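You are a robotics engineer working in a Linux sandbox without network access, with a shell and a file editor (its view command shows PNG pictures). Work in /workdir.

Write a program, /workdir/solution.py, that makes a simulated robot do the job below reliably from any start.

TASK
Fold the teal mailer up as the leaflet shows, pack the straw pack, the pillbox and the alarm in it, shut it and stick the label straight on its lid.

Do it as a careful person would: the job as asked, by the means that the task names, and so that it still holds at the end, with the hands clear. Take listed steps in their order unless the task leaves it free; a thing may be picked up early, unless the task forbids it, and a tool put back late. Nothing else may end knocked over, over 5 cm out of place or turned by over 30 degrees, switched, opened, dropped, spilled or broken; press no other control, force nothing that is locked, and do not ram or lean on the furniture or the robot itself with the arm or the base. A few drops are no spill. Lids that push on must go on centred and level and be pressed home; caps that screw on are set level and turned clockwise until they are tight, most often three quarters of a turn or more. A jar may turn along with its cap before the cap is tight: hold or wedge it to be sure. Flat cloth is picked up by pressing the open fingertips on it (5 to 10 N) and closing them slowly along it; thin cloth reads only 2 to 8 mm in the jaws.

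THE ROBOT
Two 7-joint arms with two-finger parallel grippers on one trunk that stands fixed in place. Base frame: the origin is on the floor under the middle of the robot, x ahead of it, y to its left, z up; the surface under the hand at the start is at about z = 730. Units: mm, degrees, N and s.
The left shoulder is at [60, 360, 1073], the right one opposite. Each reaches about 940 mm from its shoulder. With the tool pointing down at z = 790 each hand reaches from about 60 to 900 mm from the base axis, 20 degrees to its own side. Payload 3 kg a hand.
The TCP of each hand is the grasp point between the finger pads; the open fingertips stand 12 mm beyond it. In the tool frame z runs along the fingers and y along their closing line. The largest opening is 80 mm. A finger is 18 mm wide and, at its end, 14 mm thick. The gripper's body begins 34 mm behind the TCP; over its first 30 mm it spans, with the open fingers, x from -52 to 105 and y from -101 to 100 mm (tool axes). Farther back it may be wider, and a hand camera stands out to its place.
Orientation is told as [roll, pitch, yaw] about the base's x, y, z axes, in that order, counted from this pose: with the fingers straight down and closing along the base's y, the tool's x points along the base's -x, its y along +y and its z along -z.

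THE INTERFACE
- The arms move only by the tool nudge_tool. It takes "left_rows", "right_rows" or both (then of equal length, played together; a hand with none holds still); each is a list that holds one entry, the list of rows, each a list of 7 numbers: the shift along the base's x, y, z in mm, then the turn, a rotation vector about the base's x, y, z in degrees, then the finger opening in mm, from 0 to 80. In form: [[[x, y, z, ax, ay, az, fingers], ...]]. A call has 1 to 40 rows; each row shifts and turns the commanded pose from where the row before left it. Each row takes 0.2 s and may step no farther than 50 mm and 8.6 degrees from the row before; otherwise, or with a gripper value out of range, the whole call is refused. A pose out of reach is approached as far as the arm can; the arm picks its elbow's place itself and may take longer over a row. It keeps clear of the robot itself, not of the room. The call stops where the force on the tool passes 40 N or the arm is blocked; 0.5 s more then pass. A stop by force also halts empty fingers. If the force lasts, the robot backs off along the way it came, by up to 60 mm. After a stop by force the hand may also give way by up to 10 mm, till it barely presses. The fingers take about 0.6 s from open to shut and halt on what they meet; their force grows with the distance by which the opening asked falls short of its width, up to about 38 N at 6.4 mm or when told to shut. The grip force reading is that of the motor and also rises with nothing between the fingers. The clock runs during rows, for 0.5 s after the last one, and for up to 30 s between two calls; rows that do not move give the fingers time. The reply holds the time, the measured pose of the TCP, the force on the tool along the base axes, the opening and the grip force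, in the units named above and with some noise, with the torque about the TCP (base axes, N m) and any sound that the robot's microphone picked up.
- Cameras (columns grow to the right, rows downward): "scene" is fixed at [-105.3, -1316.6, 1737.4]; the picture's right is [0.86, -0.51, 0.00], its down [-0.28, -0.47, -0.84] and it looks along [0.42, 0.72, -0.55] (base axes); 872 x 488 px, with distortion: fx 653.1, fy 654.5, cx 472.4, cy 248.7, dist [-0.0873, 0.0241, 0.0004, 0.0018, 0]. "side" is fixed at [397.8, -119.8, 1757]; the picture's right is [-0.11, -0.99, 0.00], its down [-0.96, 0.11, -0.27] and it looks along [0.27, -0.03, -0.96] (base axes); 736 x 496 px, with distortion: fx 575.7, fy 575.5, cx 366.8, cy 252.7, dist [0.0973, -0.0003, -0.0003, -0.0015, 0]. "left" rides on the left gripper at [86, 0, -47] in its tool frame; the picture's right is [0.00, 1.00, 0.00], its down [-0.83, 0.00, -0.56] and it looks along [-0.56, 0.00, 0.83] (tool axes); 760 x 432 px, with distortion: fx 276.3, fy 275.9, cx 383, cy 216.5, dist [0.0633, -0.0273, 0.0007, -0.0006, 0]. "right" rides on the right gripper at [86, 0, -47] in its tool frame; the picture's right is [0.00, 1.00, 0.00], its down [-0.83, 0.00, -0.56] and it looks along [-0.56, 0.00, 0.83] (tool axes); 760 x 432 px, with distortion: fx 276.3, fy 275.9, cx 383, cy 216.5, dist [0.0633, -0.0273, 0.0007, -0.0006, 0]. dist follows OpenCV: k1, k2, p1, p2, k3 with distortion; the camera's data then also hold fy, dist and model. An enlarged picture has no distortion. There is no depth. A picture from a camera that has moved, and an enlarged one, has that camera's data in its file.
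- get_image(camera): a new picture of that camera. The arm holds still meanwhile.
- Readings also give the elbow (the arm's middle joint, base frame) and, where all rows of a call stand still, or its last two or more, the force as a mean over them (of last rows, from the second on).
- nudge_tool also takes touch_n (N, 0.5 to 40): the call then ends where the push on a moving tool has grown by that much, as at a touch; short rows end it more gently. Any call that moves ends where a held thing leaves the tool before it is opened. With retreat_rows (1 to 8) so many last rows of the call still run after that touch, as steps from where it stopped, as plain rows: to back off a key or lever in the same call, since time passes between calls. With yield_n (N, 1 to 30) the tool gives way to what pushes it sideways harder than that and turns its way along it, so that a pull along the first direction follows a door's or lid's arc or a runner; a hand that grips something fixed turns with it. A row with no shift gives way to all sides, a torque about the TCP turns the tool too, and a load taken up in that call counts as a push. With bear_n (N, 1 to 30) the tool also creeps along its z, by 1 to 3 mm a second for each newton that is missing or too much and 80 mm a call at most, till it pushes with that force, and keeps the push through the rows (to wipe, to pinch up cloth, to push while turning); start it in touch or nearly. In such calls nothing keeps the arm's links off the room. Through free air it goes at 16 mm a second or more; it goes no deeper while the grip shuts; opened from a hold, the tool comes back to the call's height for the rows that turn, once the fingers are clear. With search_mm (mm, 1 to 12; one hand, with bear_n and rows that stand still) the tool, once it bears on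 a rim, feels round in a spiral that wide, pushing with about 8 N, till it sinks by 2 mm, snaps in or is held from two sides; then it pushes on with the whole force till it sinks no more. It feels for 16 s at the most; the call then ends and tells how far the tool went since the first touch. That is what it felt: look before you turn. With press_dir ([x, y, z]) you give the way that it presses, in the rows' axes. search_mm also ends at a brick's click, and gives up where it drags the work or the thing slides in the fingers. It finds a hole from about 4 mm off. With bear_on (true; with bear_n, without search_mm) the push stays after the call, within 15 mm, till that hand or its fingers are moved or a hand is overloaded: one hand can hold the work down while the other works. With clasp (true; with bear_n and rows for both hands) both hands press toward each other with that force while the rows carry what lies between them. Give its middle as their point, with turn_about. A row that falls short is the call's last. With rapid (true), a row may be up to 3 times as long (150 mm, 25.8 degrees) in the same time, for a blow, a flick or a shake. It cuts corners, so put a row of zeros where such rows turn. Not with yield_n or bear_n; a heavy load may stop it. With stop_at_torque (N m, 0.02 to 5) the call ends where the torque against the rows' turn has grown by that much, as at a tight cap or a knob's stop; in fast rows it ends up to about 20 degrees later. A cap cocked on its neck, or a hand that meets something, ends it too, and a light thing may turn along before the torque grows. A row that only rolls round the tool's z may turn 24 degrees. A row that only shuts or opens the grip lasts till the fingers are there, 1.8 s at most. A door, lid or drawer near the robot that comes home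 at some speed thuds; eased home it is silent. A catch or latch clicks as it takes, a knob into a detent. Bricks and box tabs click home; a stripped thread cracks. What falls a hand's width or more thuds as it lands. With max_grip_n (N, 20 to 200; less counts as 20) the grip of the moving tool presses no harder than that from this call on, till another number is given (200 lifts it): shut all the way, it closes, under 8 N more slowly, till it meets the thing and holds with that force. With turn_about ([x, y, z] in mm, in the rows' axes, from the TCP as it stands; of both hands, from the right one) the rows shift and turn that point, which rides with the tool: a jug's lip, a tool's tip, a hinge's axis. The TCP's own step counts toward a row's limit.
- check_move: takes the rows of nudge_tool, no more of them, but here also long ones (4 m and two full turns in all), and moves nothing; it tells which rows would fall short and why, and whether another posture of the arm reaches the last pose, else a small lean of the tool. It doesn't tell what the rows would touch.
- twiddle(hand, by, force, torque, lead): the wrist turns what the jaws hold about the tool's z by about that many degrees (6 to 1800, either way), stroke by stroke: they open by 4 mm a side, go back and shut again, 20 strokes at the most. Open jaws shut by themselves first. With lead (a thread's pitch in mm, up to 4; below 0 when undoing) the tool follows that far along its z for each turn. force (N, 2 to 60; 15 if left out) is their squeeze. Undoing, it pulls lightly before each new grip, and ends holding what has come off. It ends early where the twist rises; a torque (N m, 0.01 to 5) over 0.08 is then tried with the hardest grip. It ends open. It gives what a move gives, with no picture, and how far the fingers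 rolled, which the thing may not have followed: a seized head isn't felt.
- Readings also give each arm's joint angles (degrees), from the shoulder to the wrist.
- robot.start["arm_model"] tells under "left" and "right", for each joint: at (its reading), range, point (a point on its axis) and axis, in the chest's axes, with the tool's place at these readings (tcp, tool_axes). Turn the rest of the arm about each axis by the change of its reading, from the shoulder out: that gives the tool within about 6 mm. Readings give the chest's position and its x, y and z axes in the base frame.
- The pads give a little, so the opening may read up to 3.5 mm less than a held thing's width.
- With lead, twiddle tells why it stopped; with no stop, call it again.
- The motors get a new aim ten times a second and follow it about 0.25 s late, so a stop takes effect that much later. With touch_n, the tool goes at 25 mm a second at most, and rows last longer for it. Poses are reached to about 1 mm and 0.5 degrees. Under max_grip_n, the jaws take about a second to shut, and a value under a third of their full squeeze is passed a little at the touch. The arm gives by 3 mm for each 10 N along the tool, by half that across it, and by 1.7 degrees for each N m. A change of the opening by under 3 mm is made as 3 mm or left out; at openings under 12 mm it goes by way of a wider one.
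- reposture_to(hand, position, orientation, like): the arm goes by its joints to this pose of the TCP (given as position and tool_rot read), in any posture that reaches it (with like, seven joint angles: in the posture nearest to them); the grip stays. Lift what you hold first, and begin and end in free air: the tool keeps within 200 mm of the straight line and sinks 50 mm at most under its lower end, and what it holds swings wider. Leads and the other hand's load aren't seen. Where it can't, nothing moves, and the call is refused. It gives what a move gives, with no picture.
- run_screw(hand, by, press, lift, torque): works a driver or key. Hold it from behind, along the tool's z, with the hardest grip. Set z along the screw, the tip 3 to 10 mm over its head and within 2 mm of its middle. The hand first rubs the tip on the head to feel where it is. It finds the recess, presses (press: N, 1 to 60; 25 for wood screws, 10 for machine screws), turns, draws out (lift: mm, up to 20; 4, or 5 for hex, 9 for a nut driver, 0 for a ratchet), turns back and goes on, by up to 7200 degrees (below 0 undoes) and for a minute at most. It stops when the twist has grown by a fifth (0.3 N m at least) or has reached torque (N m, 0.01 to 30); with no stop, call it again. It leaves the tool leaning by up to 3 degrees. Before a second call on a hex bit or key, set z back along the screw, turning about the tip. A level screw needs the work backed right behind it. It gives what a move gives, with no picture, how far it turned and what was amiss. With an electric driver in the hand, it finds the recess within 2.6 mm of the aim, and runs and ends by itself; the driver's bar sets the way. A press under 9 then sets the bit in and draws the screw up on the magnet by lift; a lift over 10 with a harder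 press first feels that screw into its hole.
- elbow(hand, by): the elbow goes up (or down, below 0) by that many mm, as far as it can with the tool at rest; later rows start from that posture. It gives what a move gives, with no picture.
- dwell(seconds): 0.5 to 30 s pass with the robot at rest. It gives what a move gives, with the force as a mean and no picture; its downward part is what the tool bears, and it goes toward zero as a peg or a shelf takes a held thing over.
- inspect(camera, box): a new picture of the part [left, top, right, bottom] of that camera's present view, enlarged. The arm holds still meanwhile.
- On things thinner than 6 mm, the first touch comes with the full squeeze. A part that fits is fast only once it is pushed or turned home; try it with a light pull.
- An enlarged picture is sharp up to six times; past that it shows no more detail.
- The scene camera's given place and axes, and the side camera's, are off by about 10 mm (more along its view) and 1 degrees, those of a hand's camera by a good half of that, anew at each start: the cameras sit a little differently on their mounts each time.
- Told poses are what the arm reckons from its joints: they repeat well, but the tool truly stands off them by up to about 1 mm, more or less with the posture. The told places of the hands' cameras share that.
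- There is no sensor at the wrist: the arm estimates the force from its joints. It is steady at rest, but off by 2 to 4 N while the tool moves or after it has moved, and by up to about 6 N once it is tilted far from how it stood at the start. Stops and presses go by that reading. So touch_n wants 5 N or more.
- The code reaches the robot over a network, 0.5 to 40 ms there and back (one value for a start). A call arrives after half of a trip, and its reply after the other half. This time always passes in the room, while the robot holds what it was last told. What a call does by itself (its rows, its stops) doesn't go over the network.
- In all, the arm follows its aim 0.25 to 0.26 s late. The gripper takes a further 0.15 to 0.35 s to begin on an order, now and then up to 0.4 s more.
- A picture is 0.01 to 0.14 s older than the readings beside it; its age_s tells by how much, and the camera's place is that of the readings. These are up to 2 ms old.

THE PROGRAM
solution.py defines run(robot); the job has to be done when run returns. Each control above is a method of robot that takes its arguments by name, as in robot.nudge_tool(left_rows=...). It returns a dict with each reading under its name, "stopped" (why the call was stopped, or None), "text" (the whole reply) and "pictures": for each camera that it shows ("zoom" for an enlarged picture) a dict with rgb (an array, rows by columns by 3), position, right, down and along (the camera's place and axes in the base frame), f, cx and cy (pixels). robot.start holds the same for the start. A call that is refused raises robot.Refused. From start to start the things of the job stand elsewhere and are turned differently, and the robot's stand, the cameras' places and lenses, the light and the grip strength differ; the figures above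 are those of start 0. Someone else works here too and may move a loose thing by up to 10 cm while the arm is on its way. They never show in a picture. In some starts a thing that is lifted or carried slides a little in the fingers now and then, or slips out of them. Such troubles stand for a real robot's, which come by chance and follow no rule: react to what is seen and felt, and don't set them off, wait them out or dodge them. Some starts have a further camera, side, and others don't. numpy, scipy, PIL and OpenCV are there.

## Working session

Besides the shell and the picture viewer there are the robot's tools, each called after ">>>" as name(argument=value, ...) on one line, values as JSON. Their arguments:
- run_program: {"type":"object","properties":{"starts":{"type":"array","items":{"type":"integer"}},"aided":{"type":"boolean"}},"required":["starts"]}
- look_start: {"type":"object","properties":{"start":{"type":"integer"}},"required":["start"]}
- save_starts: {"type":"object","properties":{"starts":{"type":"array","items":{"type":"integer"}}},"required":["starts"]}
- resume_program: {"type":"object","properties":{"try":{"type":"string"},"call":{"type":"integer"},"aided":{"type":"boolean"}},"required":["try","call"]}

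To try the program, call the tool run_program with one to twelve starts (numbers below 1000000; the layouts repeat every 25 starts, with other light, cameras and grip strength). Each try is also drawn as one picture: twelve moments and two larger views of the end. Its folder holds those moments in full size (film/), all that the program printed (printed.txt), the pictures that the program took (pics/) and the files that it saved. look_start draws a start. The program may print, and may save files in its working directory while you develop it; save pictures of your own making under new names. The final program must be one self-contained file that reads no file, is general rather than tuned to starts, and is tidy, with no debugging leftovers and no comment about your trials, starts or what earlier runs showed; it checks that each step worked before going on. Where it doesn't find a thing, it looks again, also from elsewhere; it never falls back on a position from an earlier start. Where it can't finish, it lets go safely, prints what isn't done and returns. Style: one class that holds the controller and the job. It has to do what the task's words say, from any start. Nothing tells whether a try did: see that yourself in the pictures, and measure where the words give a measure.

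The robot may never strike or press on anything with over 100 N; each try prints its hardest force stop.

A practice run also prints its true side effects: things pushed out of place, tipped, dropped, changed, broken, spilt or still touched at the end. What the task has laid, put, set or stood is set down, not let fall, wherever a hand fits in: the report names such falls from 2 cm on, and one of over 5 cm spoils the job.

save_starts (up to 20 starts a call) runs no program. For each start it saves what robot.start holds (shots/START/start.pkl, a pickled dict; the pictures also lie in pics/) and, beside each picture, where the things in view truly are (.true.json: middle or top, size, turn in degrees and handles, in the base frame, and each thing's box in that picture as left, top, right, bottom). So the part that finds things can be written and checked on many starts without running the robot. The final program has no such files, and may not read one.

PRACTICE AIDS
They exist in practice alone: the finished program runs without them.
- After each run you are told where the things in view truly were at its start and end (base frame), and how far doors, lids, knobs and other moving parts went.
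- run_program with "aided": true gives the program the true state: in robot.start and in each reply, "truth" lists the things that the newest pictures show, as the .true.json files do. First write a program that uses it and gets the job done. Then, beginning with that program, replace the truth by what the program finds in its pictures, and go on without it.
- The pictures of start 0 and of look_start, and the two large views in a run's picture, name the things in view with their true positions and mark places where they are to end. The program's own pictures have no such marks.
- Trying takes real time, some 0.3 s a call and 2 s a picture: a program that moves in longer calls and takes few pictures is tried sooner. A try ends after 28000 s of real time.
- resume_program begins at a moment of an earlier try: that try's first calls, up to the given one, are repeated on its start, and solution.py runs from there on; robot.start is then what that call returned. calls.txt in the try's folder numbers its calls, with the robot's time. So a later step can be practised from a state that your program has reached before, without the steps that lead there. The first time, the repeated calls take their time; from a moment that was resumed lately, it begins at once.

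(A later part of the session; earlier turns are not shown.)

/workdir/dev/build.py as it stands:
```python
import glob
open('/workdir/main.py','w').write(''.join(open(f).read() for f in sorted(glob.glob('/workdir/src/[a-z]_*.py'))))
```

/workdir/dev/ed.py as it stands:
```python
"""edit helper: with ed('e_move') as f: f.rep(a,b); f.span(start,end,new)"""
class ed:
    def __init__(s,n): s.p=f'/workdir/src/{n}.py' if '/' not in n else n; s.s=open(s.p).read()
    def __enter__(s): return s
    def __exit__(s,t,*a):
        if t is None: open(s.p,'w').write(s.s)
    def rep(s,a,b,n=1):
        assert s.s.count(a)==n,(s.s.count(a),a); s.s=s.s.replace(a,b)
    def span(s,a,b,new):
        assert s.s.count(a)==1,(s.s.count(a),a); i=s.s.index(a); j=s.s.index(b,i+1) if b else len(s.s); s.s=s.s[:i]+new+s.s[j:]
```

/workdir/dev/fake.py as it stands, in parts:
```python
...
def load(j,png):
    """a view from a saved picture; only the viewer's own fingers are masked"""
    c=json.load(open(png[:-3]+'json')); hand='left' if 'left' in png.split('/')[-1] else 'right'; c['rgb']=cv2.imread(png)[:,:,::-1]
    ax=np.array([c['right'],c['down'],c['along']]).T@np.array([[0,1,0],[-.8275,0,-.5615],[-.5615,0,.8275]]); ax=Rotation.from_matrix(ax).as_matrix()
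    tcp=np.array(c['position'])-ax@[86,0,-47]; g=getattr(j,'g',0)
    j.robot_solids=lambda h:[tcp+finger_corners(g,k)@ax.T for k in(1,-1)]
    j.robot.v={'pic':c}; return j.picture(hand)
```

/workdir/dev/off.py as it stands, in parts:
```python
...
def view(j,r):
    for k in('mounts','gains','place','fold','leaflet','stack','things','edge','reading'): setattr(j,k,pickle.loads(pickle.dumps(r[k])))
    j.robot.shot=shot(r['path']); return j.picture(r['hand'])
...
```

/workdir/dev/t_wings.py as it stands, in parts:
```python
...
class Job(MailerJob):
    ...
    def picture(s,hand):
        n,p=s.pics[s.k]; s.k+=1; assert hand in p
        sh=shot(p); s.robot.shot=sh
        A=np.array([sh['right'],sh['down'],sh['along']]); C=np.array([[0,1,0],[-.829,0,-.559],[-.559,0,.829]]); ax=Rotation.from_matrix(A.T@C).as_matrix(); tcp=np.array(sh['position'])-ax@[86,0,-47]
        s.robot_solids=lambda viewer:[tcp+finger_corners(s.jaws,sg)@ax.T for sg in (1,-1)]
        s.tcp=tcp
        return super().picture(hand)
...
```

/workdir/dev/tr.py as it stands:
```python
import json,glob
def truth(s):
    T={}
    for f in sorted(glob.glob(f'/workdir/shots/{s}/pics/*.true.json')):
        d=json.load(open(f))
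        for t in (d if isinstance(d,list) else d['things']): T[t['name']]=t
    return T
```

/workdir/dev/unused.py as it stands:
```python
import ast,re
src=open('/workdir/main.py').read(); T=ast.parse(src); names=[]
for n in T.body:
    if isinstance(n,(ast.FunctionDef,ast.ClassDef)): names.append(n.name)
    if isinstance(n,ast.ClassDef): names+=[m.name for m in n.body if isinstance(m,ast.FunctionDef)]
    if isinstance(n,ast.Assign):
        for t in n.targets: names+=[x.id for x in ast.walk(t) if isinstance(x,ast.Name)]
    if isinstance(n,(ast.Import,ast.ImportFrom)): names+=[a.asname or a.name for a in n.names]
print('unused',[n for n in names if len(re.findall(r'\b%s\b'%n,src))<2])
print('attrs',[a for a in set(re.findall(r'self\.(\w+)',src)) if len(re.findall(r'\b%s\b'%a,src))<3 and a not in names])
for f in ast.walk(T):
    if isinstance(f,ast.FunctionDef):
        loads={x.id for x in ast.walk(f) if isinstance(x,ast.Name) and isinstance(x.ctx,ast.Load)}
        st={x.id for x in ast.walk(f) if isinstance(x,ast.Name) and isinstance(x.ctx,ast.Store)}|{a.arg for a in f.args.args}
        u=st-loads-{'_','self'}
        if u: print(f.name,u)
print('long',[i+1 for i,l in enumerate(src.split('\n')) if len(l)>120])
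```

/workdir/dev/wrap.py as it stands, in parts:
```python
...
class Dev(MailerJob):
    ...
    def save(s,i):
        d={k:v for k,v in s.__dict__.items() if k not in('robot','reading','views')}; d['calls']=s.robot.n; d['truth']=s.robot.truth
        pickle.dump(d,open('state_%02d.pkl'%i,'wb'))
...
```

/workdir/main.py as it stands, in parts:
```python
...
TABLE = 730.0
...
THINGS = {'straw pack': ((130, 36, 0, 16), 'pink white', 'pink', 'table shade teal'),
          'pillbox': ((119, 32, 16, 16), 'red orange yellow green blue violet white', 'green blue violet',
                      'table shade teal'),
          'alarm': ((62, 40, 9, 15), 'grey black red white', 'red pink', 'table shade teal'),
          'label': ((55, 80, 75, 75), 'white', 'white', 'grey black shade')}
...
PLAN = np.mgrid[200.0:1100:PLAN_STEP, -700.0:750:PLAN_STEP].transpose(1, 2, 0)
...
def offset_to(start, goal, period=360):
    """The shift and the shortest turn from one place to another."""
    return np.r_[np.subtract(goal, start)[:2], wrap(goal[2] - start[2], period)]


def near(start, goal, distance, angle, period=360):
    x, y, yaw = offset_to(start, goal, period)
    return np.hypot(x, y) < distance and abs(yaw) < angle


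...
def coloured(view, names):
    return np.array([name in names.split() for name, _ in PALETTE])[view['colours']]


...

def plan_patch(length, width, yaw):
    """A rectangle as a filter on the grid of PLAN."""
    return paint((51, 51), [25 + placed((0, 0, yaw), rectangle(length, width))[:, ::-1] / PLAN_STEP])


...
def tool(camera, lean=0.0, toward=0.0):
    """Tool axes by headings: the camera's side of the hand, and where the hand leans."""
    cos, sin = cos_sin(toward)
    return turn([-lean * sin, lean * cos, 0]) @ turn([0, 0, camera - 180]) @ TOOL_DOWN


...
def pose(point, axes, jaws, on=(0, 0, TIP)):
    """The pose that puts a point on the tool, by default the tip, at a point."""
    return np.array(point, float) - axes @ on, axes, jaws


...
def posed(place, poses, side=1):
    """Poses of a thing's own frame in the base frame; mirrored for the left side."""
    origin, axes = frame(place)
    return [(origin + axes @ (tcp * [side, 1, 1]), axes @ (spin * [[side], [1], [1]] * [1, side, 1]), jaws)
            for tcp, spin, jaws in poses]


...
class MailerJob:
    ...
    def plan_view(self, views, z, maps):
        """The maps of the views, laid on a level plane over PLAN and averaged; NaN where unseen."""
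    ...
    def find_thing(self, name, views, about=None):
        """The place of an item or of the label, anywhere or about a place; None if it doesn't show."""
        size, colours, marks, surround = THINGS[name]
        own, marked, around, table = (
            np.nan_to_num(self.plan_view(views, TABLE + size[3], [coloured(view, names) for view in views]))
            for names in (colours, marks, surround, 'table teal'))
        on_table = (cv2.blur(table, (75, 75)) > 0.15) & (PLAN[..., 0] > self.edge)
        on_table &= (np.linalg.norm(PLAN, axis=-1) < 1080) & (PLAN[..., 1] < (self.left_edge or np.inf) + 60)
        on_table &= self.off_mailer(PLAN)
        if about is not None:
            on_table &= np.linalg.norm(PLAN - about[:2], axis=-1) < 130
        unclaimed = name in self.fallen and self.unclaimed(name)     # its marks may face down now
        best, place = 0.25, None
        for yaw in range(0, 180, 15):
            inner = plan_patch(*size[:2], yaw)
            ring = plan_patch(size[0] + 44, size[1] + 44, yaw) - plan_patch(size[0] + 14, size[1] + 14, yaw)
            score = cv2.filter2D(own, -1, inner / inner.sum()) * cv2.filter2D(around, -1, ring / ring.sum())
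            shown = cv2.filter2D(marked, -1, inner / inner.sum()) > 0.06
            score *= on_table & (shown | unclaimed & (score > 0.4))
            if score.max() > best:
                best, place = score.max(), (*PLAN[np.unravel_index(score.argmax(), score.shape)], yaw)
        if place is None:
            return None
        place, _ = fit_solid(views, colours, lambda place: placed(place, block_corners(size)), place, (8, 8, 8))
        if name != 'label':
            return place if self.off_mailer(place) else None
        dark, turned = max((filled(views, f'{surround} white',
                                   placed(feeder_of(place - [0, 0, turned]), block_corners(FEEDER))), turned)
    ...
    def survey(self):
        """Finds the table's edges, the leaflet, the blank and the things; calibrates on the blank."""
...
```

View /tmp/a.png

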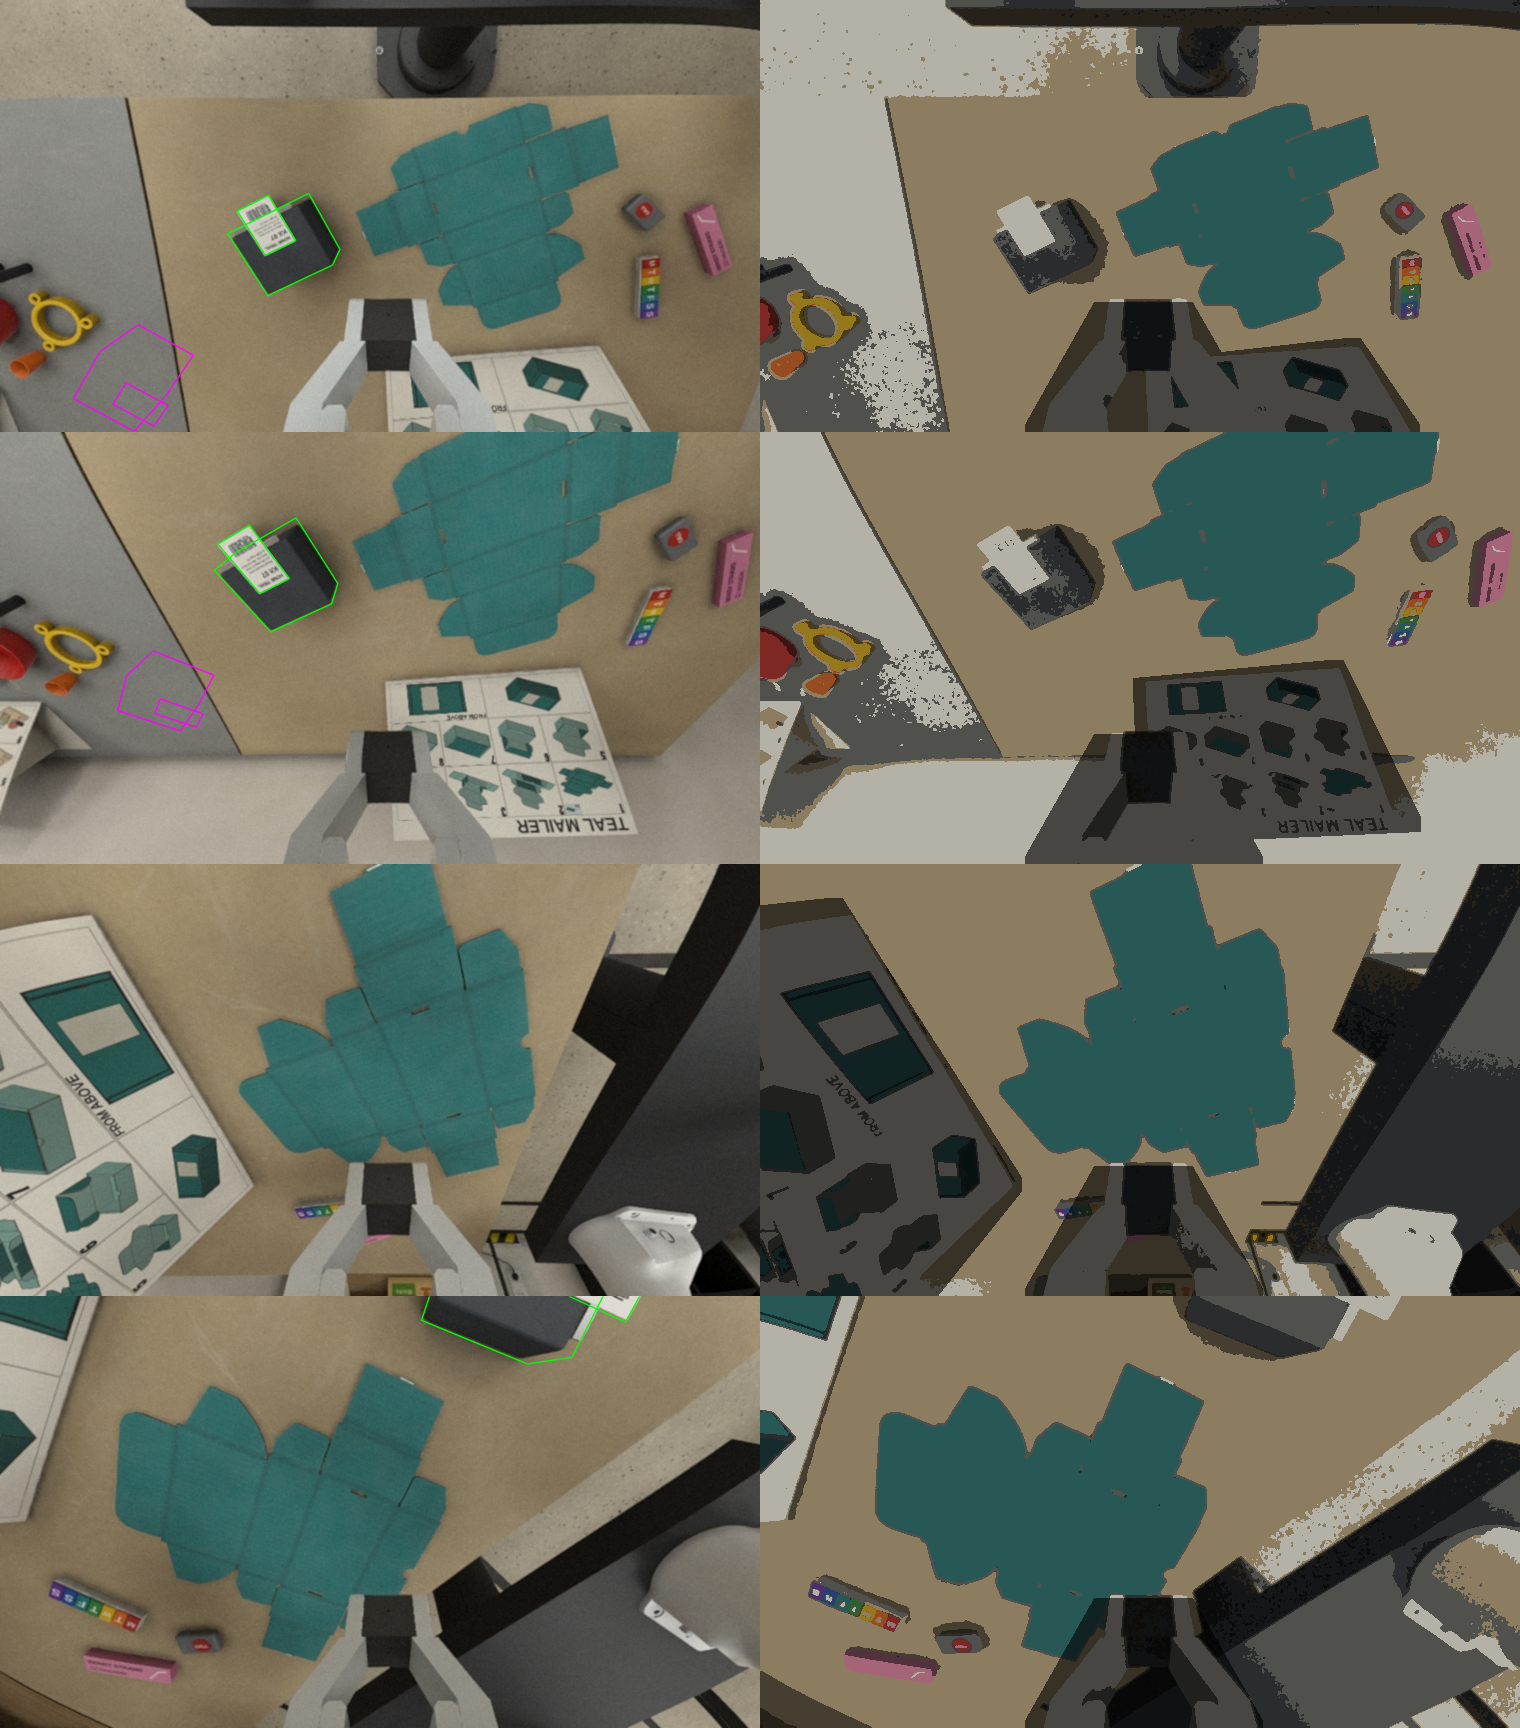

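```bash
cd /workdir/dev; cat > t_marg.py <<'E'
from t_wings import *
from tr import truth
class J(Job):
    def find_thing(s,name,views,about=None):
        s.V=views; return super().find_thing(name,views,about)
def margins(s,name,views,true):
    size, colours, marks, surround = THINGS[name]
    own, marked, around, table = (np.nan_to_num(s.plan_view(views, TABLE + size[3], [coloured(view, names) for view in views])) for names in (colours, marks, surround, 'table teal'))
    light=np.nan_to_num(s.plan_view(views,TABLE+size[3],[v['rgb'].mean(-1) for v in views]))
    tb=cv2.blur(table,(75,75))
    on_table = (tb > 0.15) & (PLAN[..., 0] > s.edge)
    on_table &= (np.linalg.norm(PLAN, axis=-1) < 1080) & (PLAN[..., 1] < (s.left_edge or np.inf) + 60)
    close=np.linalg.norm(PLAN-true[:2],axis=-1)<60; out={True:(0,),False:(0,)}
    for yaw in range(0,180,15):
        inner = plan_patch(*size[:2], yaw); ring = plan_patch(size[0] + 44, size[1] + 44, yaw) - plan_patch(size[0] + 14, size[1] + 14, yaw)
        F=lambda m,k:cv2.filter2D(m,-1,k/k.sum())
        score=F(own,inner)*F(around,ring)*(F(marked,inner)>0.06)*on_table; con=F(light,inner)/(F(light,ring)+1)
        for c in(True,False):
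            sc=score*(close==c); i=np.unravel_index(sc.argmax(),sc.shape)
            if sc[i]>out[c][0]: out[c]=(sc[i],con[i],tb[i],*PLAN[i])
    return out
for run in sys.argv[1:]:
    n=int(run.split('start')[1])
    try: j=J(run); j.survey()
    except Exception as e: print(run,'ERR',repr(e)[:60]); continue
    T=truth(n%25); line=run.ljust(14)
    for name in THINGS:
        true=np.array([*T[name]['centre'][:2],T[name]['yaw']],float); m=margins(j,name,j.V,true); ok=near(true,j.things[name],15,400)
        t,f=m[True],m[False]
        line+=' | %s%s %.2f/%.2f'%(name[:2],'' if ok else ' WRONG',t[0],f[0])
        if name=='label': line+=' con %.2f/%.2f tb %.2f/%.2f'%(t[1],f[1],t[2],f[2]) if len(t)>1 and len(f)>1 else ''
        if f[0]>0.25: line+=' @%d,%d'%f[3:]
    print(line,flush=True)
E
export OMP_NUM_THREADS=1 OPENBLAS_NUM_THREADS=1
L=($(cd ../runs; for d in 08[5-9]_* 09[0-5]_* 101_*; do [ -f $d/pics/003_left.png -o -f $d/pics/002_left.png -o -f $d/pics/004_left.png ] && echo $d; done | sort -t t -k3,3n -u)); echo ${#L[@]}
h=$((${#L[@]}/2)); (timeout 550 python t_marg.py ${L[@]:0:$h} > /tmp/m1.txt &  timeout 550 python t_marg.py ${L[@]:$h} > /tmp/m2.txt; wait); cat /tmp/m1.txt /tmp/m2.txt
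```

```text
73
085_start14    | st 0.90/0.53 @608,224 | pi 0.57/0.31 @784,232 | al 0.74/0.16 | la 0.79/0.26 con 2.85/1.03 tb 0.67/0.46 @736,-700
085_start16    | st 0.90/0.45 @432,488 | pi 0.61/0.24 | al 0.73/0.23 | la 0.57/0.32 con 2.24/1.02 tb 0.75/0.19 @716,-592
086_start17    | st 0.91/0.43 @504,116 | pi 0.56/0.26 @644,296 | al 0.66/0.18 | la 0.59/0.29 con 2.14/1.30 tb 0.75/0.33 @872,-196
085_start19    | st 0.86/0.49 @604,80 | pi 0.44/0.17 | al 0.65/0.16 | la 0.56/0.33 con 1.97/1.00 tb 0.74/0.45 @784,-692
085_start20    | st 0.94/0.48 @748,176 | pi 0.52/0.24 | al 0.69/0.24 | la 0.58/0.32 con 2.15/1.03 tb 0.73/0.24 @928,-552
085_start21    | st 0.95/0.47 @744,84 | pi 0.47/0.18 | al 0.75/0.19 | la 0.57/0.37 con 2.10/1.01 tb 0.74/0.21 @808,-656
085_start22    | st 0.91/0.48 @508,312 | pi 0.54/0.25 | al 0.68/0.18 | la 0.53/0.23 con 1.85/1.60 tb 0.61/0.35
085_start24    | st 0.93/0.48 @492,100 | pi 0.57/0.25 | al 0.71/0.17 | la 0.70/0.27 con 2.49/1.01 tb 0.70/0.21 @832,-668
088_start44    | st 0.89/0.49 @604,80 | pi 0.49/0.19 | al 0.70/0.20 | la 0.53/0.33 con 1.93/1.04 tb 0.75/0.54 @632,-684
088_start69    | st 0.89/0.50 @604,80 | pi 0.45/0.17 | al 0.70/0.20 | la 0.54/0.35 con 1.94/1.05 tb 0.73/0.69 @404,-700
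085_start135   | st 0.90/0.48 @628,256 | pi 0.44/0.12 | al 0.64/0.12 | la 0.56/0.13 con 2.07/0.94 tb 0.73/0.64
087_start206   | st 0.89/0.55 @584,284 | pi 0.50/0.19 | al 0.72/0.20 | la 0.51/0.30 con 1.92/1.02 tb 0.73/0.19 @896,-596
087_start208   | st 0.90/0.51 @784,348 | pi 0.51/0.22 | al 0.73/0.16 | la 0.58/0.44 con 2.12/1.34 tb 0.76/0.33 @996,-112
087_start209   | st 0.94/0.49 @632,212 | pi 0.62/0.28 @428,392 | al 0.76/0.18 | la 0.60/0.26 con 2.20/1.03 tb 0.75/0.26 @888,-596
087_start211   | st 0.91/0.46 @660,240 | pi 0.53/0.23 | al 0.72/0.22 | la 0.69/0.34 con 2.44/1.39 tb 0.72/0.30 @1004,-16
087_start213   | st 0.89/0.51 @768,344 | pi 0.51/0.24 | al 0.72/0.17 | la 0.69/0.47 con 2.46/1.43 tb 0.69/0.20 @896,-20
087_start217   | st 0.91/0.43 @504,116 | pi 0.52/0.23 | al 0.68/0.17 | la 0.59/0.15 con 2.17/0.95 tb 0.76/0.63
087_start223   | st 0.93/0.50 @476,340 | pi 0.49/0.21 | al 0.74/0.22 | la 0.49/0.34 con 1.85/1.00 tb 0.74/0.17 @816,-632
092_start300   | st 0.88/0.48 @636,108 | pi 0.51/0.25 @484,76 | al 0.66/0.15 | la 0.59/0.15 con 1.98/0.97 tb 0.73/0.74
092_start301   | st 0.87/0.56 @700,376 | pi 0.48/0.18 | al 0.72/0.25 | la 0.75/0.46 con 2.53/1.35 tb 0.69/0.35 @984,-44
092_start302   | st 0.87/0.49 @496,332 | pi 0.56/0.27 @688,156 | al 0.75/0.15 | la 0.54/0.16 con 1.92/0.98 tb 0.73/0.74
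092_start303   | st 0.89/0.51 @628,432 | pi 0.55/0.24 | al 0.69/0.15 | la 0.67/0.15 con 2.28/1.03 tb 0.75/0.15
092_start304   | st 0.90/0.49 @588,208 | pi 0.59/0.22 | al 0.67/0.16 | la 0.58/0.35 con 2.20/1.31 tb 0.73/0.31 @868,-136
092_start305   | st 0.87/0.47 @816,344 | pi 0.55/0.22 | al 0.72/0.21 | la 0.70/0.54 con 2.59/1.37 tb 0.71/0.19 @1020,184
092_start307   | st 0.91/0.48 @576,112 | pi 0.57/0.24 | al 0.70/0.19 | la 0.77/0.34 con 2.80/1.04 tb 0.71/0.24 @864,-644
092_start312   | st 0.89/0.46 @556,196 | pi 0.53/0.23 | al 0.72/0.19 | la 0.54/0.32 con 2.08/1.02 tb 0.73/0.30 @644,-644
092_start315   | st 0.91/0.48 @552,92 | pi 0.48/0.21 | al 0.71/0.17 | la 0.54/0.37 con 1.87/1.17 tb 0.68/0.16 @988,44
092_start318   | st 0.96/0.51 @812,140 | pi 0.49/0.19 | al 0.71/0.15 | la 0.75/0.18 con 2.46/1.00 tb 0.66/0.38
092_start319   | st 0.88/0.49 @604,80 | pi 0.48/0.18 | al 0.68/0.18 | la 0.54/0.34 con 1.87/1.01 tb 0.73/0.41 @788,-692
093_start406   | st 0.89/0.55 @580,284 | pi 0.45/0.16 | al 0.75/0.21 | la 0.52/0.36 con 1.98/1.02 tb 0.73/0.24 @780,-600
093_start410   | st 0.90/0.48 @628,256 | pi 0.44/0.12 | al 0.62/0.13 | la 0.57/0.12 con 2.07/1.44 tb 0.74/0.57
093_start414   | st 0.91/0.51 @612,220 | pi 0.48/0.25 | al 0.71/0.17 | la 0.80/0.34 con 2.77/1.03 tb 0.67/0.50 @724,-684
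093_start416   | st 0.90/0.45 @432,492 | pi 0.62/0.27 @384,400 | al 0.74/0.19 | la 0.58/0.26 con 2.25/1.03 tb 0.75/0.20 @904,-564
093_start420   | st 0.93/0.48 @748,176 | pi 0.45/0.20 | al 0.67/0.29 @644,340 | la 0.60/0.35 con 2.19/1.02 tb 0.73/0.31 @628,-568
093_start421   | st 0.94/0.47 @736,80 | pi 0.44/0.16 | al 0.69/0.16 | la 0.56/0.21 con 2.02/1.00 tb 0.74/0.37
093_start422   | st 0.89/0.46 @604,240 | pi 0.52/0.25 @648,140 | al 0.65/0.17 | la 0.53/0.22 con 1.70/1.66 tb 0.62/0.38
093_start423   | st 0.92/0.49 @476,340 | pi 0.53/0.24 | al 0.78/0.22 | la 0.49/0.41 con 1.83/1.01 tb 0.75/0.15 @840,-636
093_start424   | st 0.91/0.48 @492,100 | pi 0.55/0.19 | al 0.71/0.16 | la 0.66/0.32 con 2.23/1.00 tb 0.71/0.27 @560,-648
094_start501   | st 0.88/0.54 @700,376 | pi 0.54/0.21 | al 0.75/0.22 | la 0.73/0.46 con 2.45/1.35 tb 0.70/0.35 @984,-44
094_start503   | st 0.89/0.51 @628,432 | pi 0.58/0.26 @556,232 | al 0.72/0.15 | la 0.68/0.13 con 2.40/1.29 tb 0.75/0.53
094_start505   | st 0.88/0.45 @816,348 | pi 0.50/0.20 | al 0.69/0.20 | la 0.72/0.53 con 2.56/1.36 tb 0.70/0.19 @1020,184
094_start507   | st 0.90/0.48 @576,112 | pi 0.61/0.28 @692,352 | al 0.70/0.20 | la 0.78/0.31 con 2.82/1.02 tb 0.69/0.22 @860,-640
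094_start508   | st 0.89/0.54 @788,340 | pi 0.52/0.22 | al 0.74/0.17 | la 0.59/0.43 con 2.11/1.37 tb 0.75/0.37 @992,-108
094_start509   | st 0.95/0.48 @628,336 | pi 0.63/0.27 @428,396 | al 0.74/0.18 | la 0.60/0.49 con 2.13/1.34 tb 0.73/0.22 @964,148
094_start511   | st 0.92/0.46 @660,240 | pi 0.52/0.24 | al 0.69/0.17 | la 0.70/0.34 con 2.48/1.33 tb 0.73/0.30 @1004,-20
094_start512   | st 0.86/0.45 @556,196 | pi 0.48/0.20 | al 0.65/0.16 | la 0.58/0.25 con 1.99/1.05 tb 0.73/0.27
094_start513   | st 0.89/0.52 @768,344 | pi 0.55/0.25 @572,232 | al 0.74/0.19 | la 0.69/0.41 con 2.39/1.01 tb 0.69/0.15 @860,-632
094_start517   | st 0.89/0.43 @504,116 | pi 0.54/0.24 | al 0.68/0.17 | la 0.59/0.30 con 1.98/1.33 tb 0.75/0.33 @876,-196
094_start518   | st 0.95/0.51 @808,140 | pi 0.49/0.19 | al 0.70/0.15 | la 0.74/0.19 con 2.41/1.02 tb 0.65/0.35
095_start1200  | st 0.89/0.48 @640,108 | pi 0.54/0.25 @484,72 | al 0.69/0.15 | la 0.59/0.15 con 1.99/0.97 tb 0.70/0.72
095_start1227  | st 0.88/0.49 @496,332 | pi 0.57/0.29 @688,156 | al 0.70/0.13 | la 0.55/0.47 con 1.90/1.45 tb 0.72/0.25 @1016,-192
095_start1254  | st 0.91/0.49 @584,208 | pi 0.57/0.23 | al 0.68/0.14 | la 0.60/0.41 con 2.13/1.21 tb 0.72/0.26 @876,-132
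095_start1281  | st 0.90/0.56 @584,284 | pi 0.50/0.21 | al 0.77/0.21 | la 0.51/0.34 con 1.97/1.04 tb 0.73/0.16 @896,-600
095_start1310  | st 0.91/0.47 @628,256 | pi 0.48/0.17 | al 0.65/0.13 | la 0.58/0.13 con 2.16/0.96 tb 0.72/0.67
095_start1339  | st 0.90/0.53 @608,224 | pi 0.58/0.33 @780,232 | al 0.72/0.15 | la 0.79/0.20 con 2.78/1.65 tb 0.67/0.44
095_start1365  | st 0.92/0.49 @548,92 | pi 0.49/0.22 | al 0.70/0.17 | la 0.54/0.48 con 1.97/1.38 tb 0.68/0.30 @992,164
095_start1391  | st 0.89/0.44 @552,480 | pi 0.57/0.23 | al 0.72/0.20 | la 0.59/0.38 con 2.24/1.03 tb 0.75/0.25 @808,-560
095_start1419  | st 0.85/0.49 @604,80 | pi 0.50/0.22 | al 0.65/0.15 | la 0.54/0.14 con 1.72/0.93 tb 0.74/0.73
095_start1445  | st 0.94/0.47 @748,176 | pi 0.49/0.24 | al 0.68/0.20 | la 0.59/0.31 con 2.04/1.03 tb 0.74/0.15 @760,-608
095_start1472  | st 0.90/0.47 @604,240 | pi 0.59/0.28 @644,132 | al 0.67/0.18 | la 0.53/0.18 con 1.88/1.70 tb 0.58/0.41
095_start1498  | st 0.92/0.50 @476,340 | pi 0.48/0.21 | al 0.76/0.23 | la 0.49/0.32 con 1.92/1.00 tb 0.75/0.26 @716,-612
101_start2021  | st 0.95/0.48 @740,80 | pi 0.50/0.20 | al 0.73/0.17 | la 0.57/0.19 con 2.14/1.05 tb 0.75/0.27
101_start2048  | st 0.92/0.50 @476,340 | pi 0.47/0.20 | al 0.74/0.21 | la WRONG 0.51/0.56 con 1.89/1.03 tb 0.75/0.17 @824,-632
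101_start2051  | st 0.88/0.53 @700,376 | pi 0.55/0.22 | al 0.80/0.28 @812,288 | la 0.73/0.46 con 2.53/1.35 tb 0.69/0.33 @988,-44
101_start2078  | st 0.91/0.51 @628,432 | pi 0.49/0.20 | al 0.66/0.16 | la 0.69/0.32 con 2.36/1.02 tb 0.75/0.19 @876,-624
101_start2105  | st 0.87/0.45 @816,344 | pi 0.56/0.23 | al 0.70/0.17 | la 0.71/0.53 con 2.58/1.37 tb 0.70/0.20 @1028,184
101_start2132  | st 0.91/0.49 @576,112 | pi 0.57/0.25 | al 0.72/0.18 | la 0.75/0.31 con 2.68/1.01 tb 0.71/0.27 @648,-656
101_start2158  | st 0.89/0.52 @784,344 | pi 0.51/0.21 | al 0.72/0.14 | la 0.57/0.44 con 1.91/1.35 tb 0.76/0.30 @996,-108
101_start2184  | st 0.94/0.48 @632,212 | pi 0.61/0.28 @428,396 | al 0.76/0.18 | la 0.60/0.50 con 2.17/1.36 tb 0.74/0.20 @968,144
101_start2211  | st 0.90/0.47 @660,240 | pi 0.54/0.24 | al 0.67/0.18 | la 0.71/0.38 con 2.41/1.40 tb 0.72/0.27 @1016,-16
101_start2237  | st 0.87/0.45 @556,196 | pi 0.53/0.22 | al 0.68/0.17 | la 0.56/0.22 con 1.98/1.05 tb 0.73/0.26
101_start2263  | st 0.89/0.50 @768,344 | pi 0.52/0.23 | al 0.74/0.17 | la 0.69/0.47 con 2.41/1.35 tb 0.68/0.35 @868,-104
101_start2292  | st 0.89/0.43 @388,148 | pi 0.49/0.23 | al 0.66/0.15 | la 0.59/0.25 con 1.97/1.30 tb 0.74/0.36
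```

```bash
cd /workdir/dev; cat > e99.py <<'E'
from ed import ed
with ed('f_see') as f:
    f.rep('''        own, marked, around, table = (
            np.nan_to_num(self.plan_view(views, TABLE + size[3], [coloured(view, names) for view in views]))
            for names in (colours, marks, surround, 'table teal'))
''','''        maps = [[coloured(view, names) for view in views] for names in (colours, marks, surround, 'table teal')]
        own, marked, around, table, light = (np.nan_to_num(self.plan_view(views, TABLE + size[3], images))
                                             for images in maps + [[view['rgb'].mean(-1) for view in views]])
''')
    f.rep('''            score = cv2.filter2D(own, -1, inner / inner.sum()) * cv2.filter2D(around, -1, ring / ring.sum())
            shown = cv2.filter2D(marked, -1, inner / inner.sum()) > 0.06
            score *= on_table & (shown | unclaimed & (score > 0.4))
''','''            score = mean_over(own, inner) * mean_over(around, ring)
            score *= on_table & ((mean_over(marked, inner) > 0.06) | unclaimed & (score > 0.4))
            if name == 'label':         # paper is far brighter than the feeder, unlike a patch of light on grey
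                score *= np.clip(1.4 * (mean_over(light, inner) / (mean_over(light, ring) + 1) - 1), 0, 1)
''')
import glob
name=[p for p in glob.glob('../src/*.py') if 'def plan_patch' in open(p).read()][0].split('/')[-1][:-3]
with ed(name) as f:
    f.rep('''def plan_patch(length, width, yaw):''','''def mean_over(image, patch):
    return cv2.filter2D(image, -1, patch / patch.sum())


def plan_patch(length, width, yaw):''')
E
python e99.py && python build.py && python unused.py
cat > t_surv.py <<'E'
from t_wings import *
from tr import truth
for run in sys.argv[1:]:
    n=int(run.split('start')[1])
    try: j=Job(run); j.survey()
    except Exception as e: print(run,'ERR',repr(e)[:60]); continue
    T=truth(n%25); P=lambda name:np.array([*T[name]['centre'][:2],T[name]['yaw']],float)
    line='%2d %s k%d edge %d %d leaflet %s'%(n%25,run.ljust(14),j.k,j.edge,j.left_edge,j.leaflet)
    errs=np.array([offset_to(P(name),j.things[name],360 if name=='label' else 180) for name in THINGS]); line+=' worst %s'%np.abs(errs).max(0)
    # the close view of the label
    j.jaws=0; j.fold={n:90.0 for n in j.fold}; j.place=np.array([480,0,-90.]); lab=j.things['label']; want=posed(lab,[pose((0,-40,190),tool(0),0)])[0]; eye=want[0]+want[1]@[86,0,-47]
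    for k,(c,p) in enumerate(j.pics):
        if c>300 and 'right' in p and np.linalg.norm(np.array(json.load(open(p[:-4]+'.json'))['position'])-eye)<15:
            j.k=k; v=j.picture('right'); s=j.find_thing('label',[v],lab)
            light=np.nan_to_num(j.plan_view([v],TABLE+75,[v['rgb'].mean(-1)])); yaw=lab[2]%180
            con=mean_over(light,plan_patch(55,80,yaw))/(mean_over(light,plan_patch(99,124,yaw)-plan_patch(69,94,yaw))+1)
            i=np.unravel_index(np.linalg.norm(PLAN-lab[:2],axis=-1).argmin(),con.shape)
            line+=' close %s con %.2f'%(None if s is None else offset_to(P('label'),s),con[i]); break
    print(line,flush=True)
E
export OMP_NUM_THREADS=1 OPENBLAS_NUM_THREADS=1
L=($(cd ../runs; for d in 08[5-9]_* 09[0-5]_* 101_*; do [ -f $d/pics/003_left.png -o -f $d/pics/002_left.png -o -f $d/pics/004_left.png ] && echo $d; done | sort -t t -k3,3n -u)); echo ${#L[@]}
h=$((${#L[@]}/2)); (timeout 550 python t_surv.py ${L[@]:0:$h} > /tmp/m1.txt &  timeout 550 python t_surv.py ${L[@]:$h} > /tmp/m2.txt; wait); cat /tmp/m1.txt /tmp/m2.txt | sort -n | sed 's/  */ /g; s/_start/_/'
```

```text
unused ['__init__']
attrs []
long []
73
 0 092_300 k8 edge 424 452 leaflet [ 926. -104. -101.] worst [2.5 2. 4. ]
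 0 095_1200 k8 edge 428 452 leaflet [ 914. -116. -95.] worst [1.8 2. 4.5] close [ 0.5 -0.5 0.2] con 2.02
 1 092_301 k8 edge 380 584 leaflet [918. 80. -93.] worst [3.2 3. 1.5] close [1.5 0.5 0. ] con 1.91
 1 094_501 k8 edge 380 584 leaflet [918. 88. -94.] worst [3. 2.2 2.2] close [-1. 0. 0.] con 1.85
 1 101_2051 k8 edge 380 584 leaflet [918. 92. -94.] worst [3.2 2.5 3. ] close [1. 2. 1.] con 1.95
 2 092_302 k8 edge 428 484 leaflet [ 942. -56. -100.] worst [1.8 1.8 1. ]
 2 095_1227 k8 edge 428 484 leaflet [ 962. -72. -106.] worst [6.2 4.5 1. ] close [-1. 1. 0.] con 2.02
 3 092_303 k8 edge 336 584 leaflet [842. 96. -98.] worst [1.8 1.8 1. ] close [0. 0. 0.] con 1.97
 3 094_503 k8 edge 336 584 leaflet [838. 80. -96.] worst [1.2 2. 4. ] close [ 0.2 0.8 -0.2] con 1.97
 3 101_2078 k8 edge 332 584 leaflet [834. 96. -96.] worst [1.5 1. 1.2] close [-0.8 1. 0.5] con 1.98
 4 092_304 k8 edge 332 440 leaflet [ 790. -264. -86.] worst [1.5 2.8 1. ] close None con 0.82
 4 095_1254 k8 edge 332 456 leaflet [ 790. -264. -85.] worst [2. 3. 1.5] close [0. 0. 0.2] con 1.98
 5 092_305 k8 edge 380 632 leaflet [858. 8. -91.] worst [3.5 6. 1.5] close [0. 0.2 0. ] con 2.05
 5 094_505 k8 edge 380 636 leaflet [862. 8. -91.] worst [4.8 5. 3. ] close [ 2. 1. -1.] con 2.01
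 5 101_2105 k8 edge 380 636 leaflet [862. -12. -90.] worst [3.5 5. 1.2] close [1. 1. 0.2] con 1.92
 6 087_206 k8 edge 284 588 leaflet [742. -24. -78.] worst [1.5 1.2 2.5] close [-0.2 2. -0.5] con 1.94
 6 093_406 k8 edge 284 584 leaflet [738. -20. -78.] worst [3. 1. 2.] close [-0.5 0.8 0.5] con 1.96
 6 095_1281 k8 edge 284 584 leaflet [738. -24. -77.] worst [1. 1. 2.] close [-0.5 1.5 0.5] con 1.99
 7 092_307 k8 edge 336 532 leaflet [834. -40. -96.] worst [2. 2. 4.2] close [ 0. -0.5 0. ] con 1.94
 7 094_507 k8 edge 332 536 leaflet [818. -52. -95.] worst [7. 1. 1.2] close [0. 1.2 0.8] con 1.97
 7 101_2132 k8 edge 336 532 leaflet [830. -40. -95.] worst [3. 2.8 5. ] close [0. 1. 0.] con 1.95
 8 087_208 k8 edge 428 536 leaflet [914. 20. -86.] worst [1.8 2. 2. ] close [-0.5 1. 0.5] con 1.95
 8 094_508 k8 edge 428 532 leaflet [918. 20. -87.] worst [1.8 4.2 1. ] close [-0.5 -1.8 0. ] con 1.99
 8 101_2158 k8 edge 428 536 leaflet [918. 36. -88.] worst [3. 2.5 2.5] close [ 1. 1. -1.] con 1.88
 9 087_209 k8 edge 336 584 leaflet [ 762. -40. -106.] worst [2. 2. 1.]
 9 094_509 k8 edge 332 588 leaflet [ 758. -56. -106.] worst [2. 2.5 3.2] close [1. 2. 0.] con 1.93
 9 101_2184 k8 edge 336 584 leaflet [ 762. -40. -106.] worst [4. 2.5 1. ] close [0.2 0. 0. ] con 2.03
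10 085_135 k8 edge 428 584 leaflet [918. -16. -88.] worst [2. 2.5 1. ] close [-0.5 0.2 -0.5] con 1.96
10 093_410 k8 edge 428 584 leaflet [926. -16. -89.] worst [2.5 4.5 5. ] close [1. 0. 0.] con 1.91
10 095_1310 k8 edge 428 584 leaflet [918. 0. -90.] worst [1. 1. 3.] close [ 1.5 -0.5 0.5] con 1.93
11 087_211 k8 edge 428 584 leaflet [946. 112. -93.] worst [2. 2. 1.] close [-1. 0. 0.] con 1.90
11 094_511 k8 edge 428 584 leaflet [946. 116. -93.] worst [1.8 1.5 1. ] close [0. 0. 0.] con 1.88
11 101_2211 k8 edge 428 584 leaflet [950. 108. -94.] worst [2. 2.2 1. ] close [2. 0. 1.] con 1.95
12 092_312 k8 edge 380 536 leaflet [878. -64. -86.] worst [2.2 1.2 2. ] close [0.5 1.2 0. ] con 1.98
12 094_512 k8 edge 380 536 leaflet [882. -76. -88.] worst [1. 2. 1.] close [ 0. -0.5 0.5] con 1.89
12 101_2237 k8 edge 380 532 leaflet [886. -68. -85.] worst [2. 1.5 2. ] close [ 0. -0.2 0. ] con 1.90
13 087_213 k8 edge 336 584 leaflet [814. 28. -98.] worst [3.5 3.2 2. ] close [ 0. -0.5 0.5] con 1.96
13 094_513 k8 edge 336 584 leaflet [810. 28. -96.] worst [3. 2. 2.] close [1. 0. 0.5] con 1.77
13 101_2263 k8 edge 336 584 leaflet [810. 28. -96.] worst [4. 2. 1.] close [0.5 0.5 0.5] con 1.90
14 085_14 k8 edge 428 484 leaflet [910. 36. -84.] worst [2.5 6. 1. ] close [0.5 1. 0.5] con 2.02
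14 093_414 k8 edge 428 484 leaflet [926. 40. -89.] worst [2.8 3.8 3. ] close [-1. -1. 0.] con 1.98
14 095_1339 k8 edge 428 484 leaflet [910. 36. -84.] worst [2.8 6. 2. ] close [-0.5 0.5 -0.5] con 1.89
15 092_315 k8 edge 380 484 leaflet [870. -76. -73.] worst [3. 1.2 1.5] close [2. 0. 0.] con 1.96
15 095_1365 k8 edge 380 488 leaflet [870. -76. -73.] worst [2. 1. 2.] close [ 1. 1. -1.] con 1.98
16 085_16 k8 edge 284 632 leaflet [ 774. 112. -106.] worst [1. 0.8 1. ] close [ 4. -3.5 0. ] con 2.03
16 093_416 k8 edge 284 636 leaflet [ 774. 116. -106.] worst [1.2 2. 1. ] close [0.2 1. 0.5] con 1.96
16 095_1391 k8 edge 284 636 leaflet [ 778. 104. -107.] worst [1.8 1.5 1.2] close [ 0.5 -0.5 0.5] con 2.07
17 086_17 k8 edge 336 444 leaflet [806. -64. -87.] worst [3.2 1.5 4.5]
17 087_217 k8 edge 336 448 leaflet [798. -64. -84.] worst [2. 1.8 1. ] close [-0.5 -1. 0. ] con 2.04
17 094_517 k8 edge 336 460 leaflet [802. -64. -85.] worst [1. 2. 2.5] close [1.5 1. 0. ] con 1.94
18 092_318 k8 edge 380 484 leaflet [882. -88. -90.] worst [1.2 2.5 1.5] close [ 0.2 0. -0.5] con 1.98
18 094_518 k8 edge 380 488 leaflet [878. -84. -90.] worst [2.2 1.5 2. ] close [-0.2 0.5 0.5] con 1.94
19 085_19 k8 edge 336 484 leaflet [794. -92. -95.] worst [1.2 2.5 1. ] close [1. 0. 0.5] con 2.02
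19 088_44 k8 edge 336 484 leaflet [802. -84. -95.] worst [1.2 2. 1. ]
19 088_69 k8 edge 332 488 leaflet [806. -92. -97.] worst [1.5 2. 1. ]
19 092_319 k8 edge 336 484 leaflet [802. -88. -95.] worst [2.2 1.2 3. ] close [0.5 0. 0. ] con 2.01
19 095_1419 k8 edge 332 484 leaflet [794. -84. -94.] worst [1. 2. 1.] close [ 0.5 -1. 0. ] con 1.89
20 085_20 k8 edge 336 632 leaflet [858. 152. -82.] worst [1.8 2.8 2. ] close [ 0.5 0. -0.5] con 2.02
20 093_420 k8 edge 336 632 leaflet [882. 60. -74.] worst [2.2 3. 2.5] close [ 0.5 -1. -0.5] con 2.02
20 095_1445 k8 edge 336 636 leaflet [858. 168. -82.] worst [1.5 2.5 3. ] close [0.8 0. 0. ] con 1.91
21 085_21 k8 edge 384 536 leaflet [ 882. -4. -103.] worst [2. 1.8 2.8] close [0.2 0.5 0. ] con 1.95
21 093_421 k8 edge 380 532 leaflet [ 870. 8. -102.] worst [5. 3.2 1. ] close [-1. 1.5 0.5] con 1.88
21 101_2021 k8 edge 380 532 leaflet [ 886. -12. -101.] worst [2. 3.8 1. ] close [-0.2 0. 0. ] con 1.94
22 085_22 k8 edge 428 456 leaflet [934. -56. -98.] worst [3.5 2. 1. ] close [-0.2 1. -0.5] con 1.95
22 093_422 k8 edge 424 452 leaflet [ 942. -56. -101.] worst [4. 2. 1.] close [-0.5 0. -1. ] con 1.91
22 095_1472 k8 edge 428 448 leaflet [ 942. -56. -101.] worst [3. 4. 1.] close [-0.2 0. 0. ] con 1.99
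23 087_223 k8 edge 284 580 leaflet [758. 8. -86.] worst [1.5 2.5 2. ] close [ 1.5 -1.2 0. ] con 2.11
23 093_423 k8 edge 284 584 leaflet [762. 12. -86.] worst [1.2 1.2 1. ] close [-0.5 1. 0. ] con 1.98
23 095_1498 k8 edge 284 584 leaflet [758. 12. -86.] worst [2.5 2. 1.5]
23 101_2048 k8 edge 284 584 leaflet [762. 4. -82.] worst [2. 2. 1.]
24 085_24 k8 edge 380 536 leaflet [870. 16. -90.] worst [0.5 2. 1. ] close [1.8 0. 0.5] con 1.95
24 093_424 k8 edge 380 532 leaflet [854. 16. -86.] worst [1. 1.5 1.5] close [-0.2 0.2 0. ] con 1.80
```

```bash
cd /workdir; python - <<'E'
from PIL import Image
d='runs/101_start2184/pics/'
im=Image.new('RGB',(1520,864))
for i,a in enumerate(['543_left','544_right','654_left','655_right']): im.paste(Image.open(d+a+'.png'),(i%2*760,i//2*432))
im.save('/tmp/b.png')
E
```

```text
(no output)
```

View /tmp/b.png

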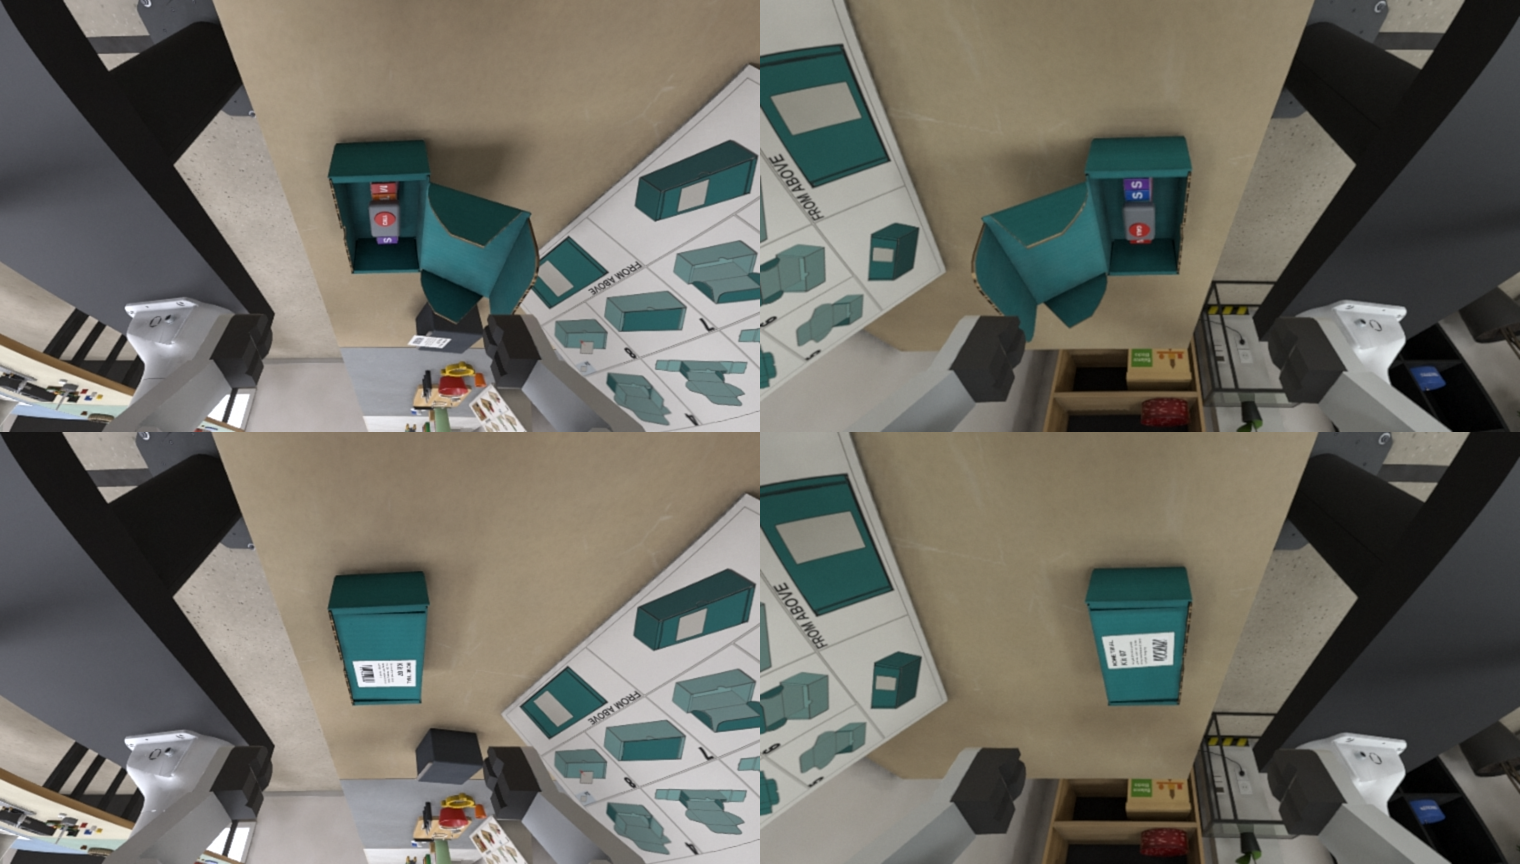

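```bash
cd /workdir; awk '/^STEP 18/{f=1} f' runs/092_start304/log.txt | grep -n "find\|INTERR\|label\|STOP\|held" | cut -c1-170 | head -20; cd dev; cat > t_c.py <<'E'
from t_wings import *
j=Job('092_start304'); j.survey(); lab=j.things['label']; want=posed(lab,[pose((0,-40,190),tool(0),0)])[0]; eye=want[0]+want[1]@[86,0,-47]
ims=[]
for k,(c,p) in enumerate(j.pics):
    d=np.linalg.norm(np.array(json.load(open(p[:-4]+'.json'))['position'])-eye)
    if c>300 and 'right' in p and d<120:
        j.k=k; v=j.picture('right'); print(c,d,j.find_thing('label',[v],lab),lab); ims.append(v['rgb'])
save('/tmp/a.png',ims[:4])
E
export OMP_NUM_THREADS=1 OPENBLAS_NUM_THREADS=1; python t_c.py
```

```text
1:STEP 18 stick the label on call 487 t 1092.3
2:      find label 1 None err None
3:      find label 4 None err None
4:      find label 4 None err None
5:   INTERRUPTED the label is not in sight ['lay_label:2179', 'peel_label:2149', 'locate:1586']
8:   label None (array([398.7,  85.1,   0. ]), np.float64(-14.392584364005415), 180, [730.0, 731.0])
9:      find label 1 None err None
10:      find label 4 None err None
11:      find label 4 None err None
12:   INTERRUPTED the label is not in sight ['lay_label:2179', 'peel_label:2149', 'locate:1586']
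15:   label None (array([398.7,  84.9,   0. ]), np.float64(-14.424075031900259), 180, [730.0, 731.0])
16:      find label 1 None err None
17:      find label 4 None err None
18:      find label 4 [417.  703.5  60. ] err [-134.  1109.5  166. ]
19:      STOP call 548 stopped in row 12 (left hand): the force on the tool passed its limit at 51 N (the readings are from after the stop) (hand on the 
21:   INTERRUPTED stopped in row 12 (left hand): the force on the tool passed its limit at 51 N (the readings are from ['lay_label:2179', 'peel_label:2146', 'travel:1258'
24:   label None (array([398.8,  84.7,   0. ]), np.float64(-14.45709541707447), 180, [730.0, 731.0])
25:      STOP call 552 stopped in row 12 (left hand): the force on the tool passed its limit at 42 N (the readings are from after the stop) (hand on the 
27:   INTERRUPTED stopped in row 12 (left hand): the force on the tool passed its limit at 42 N (the readings are from ['lay_label:2179', 'peel_label:2146', 'travel:1258'
30:   label None (array([398.4,  85. ,   0. ]), np.float64(-14.424755710480326), 180, [730.0, 731.0])
541 2.0391410700340358 None [ 604.8 -411.2  -98.8]
562 1.054735350303142 None [ 604.8 -411.2  -98.8]
584 2.6715053102471833 None [ 604.8 -411.2  -98.8]
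```

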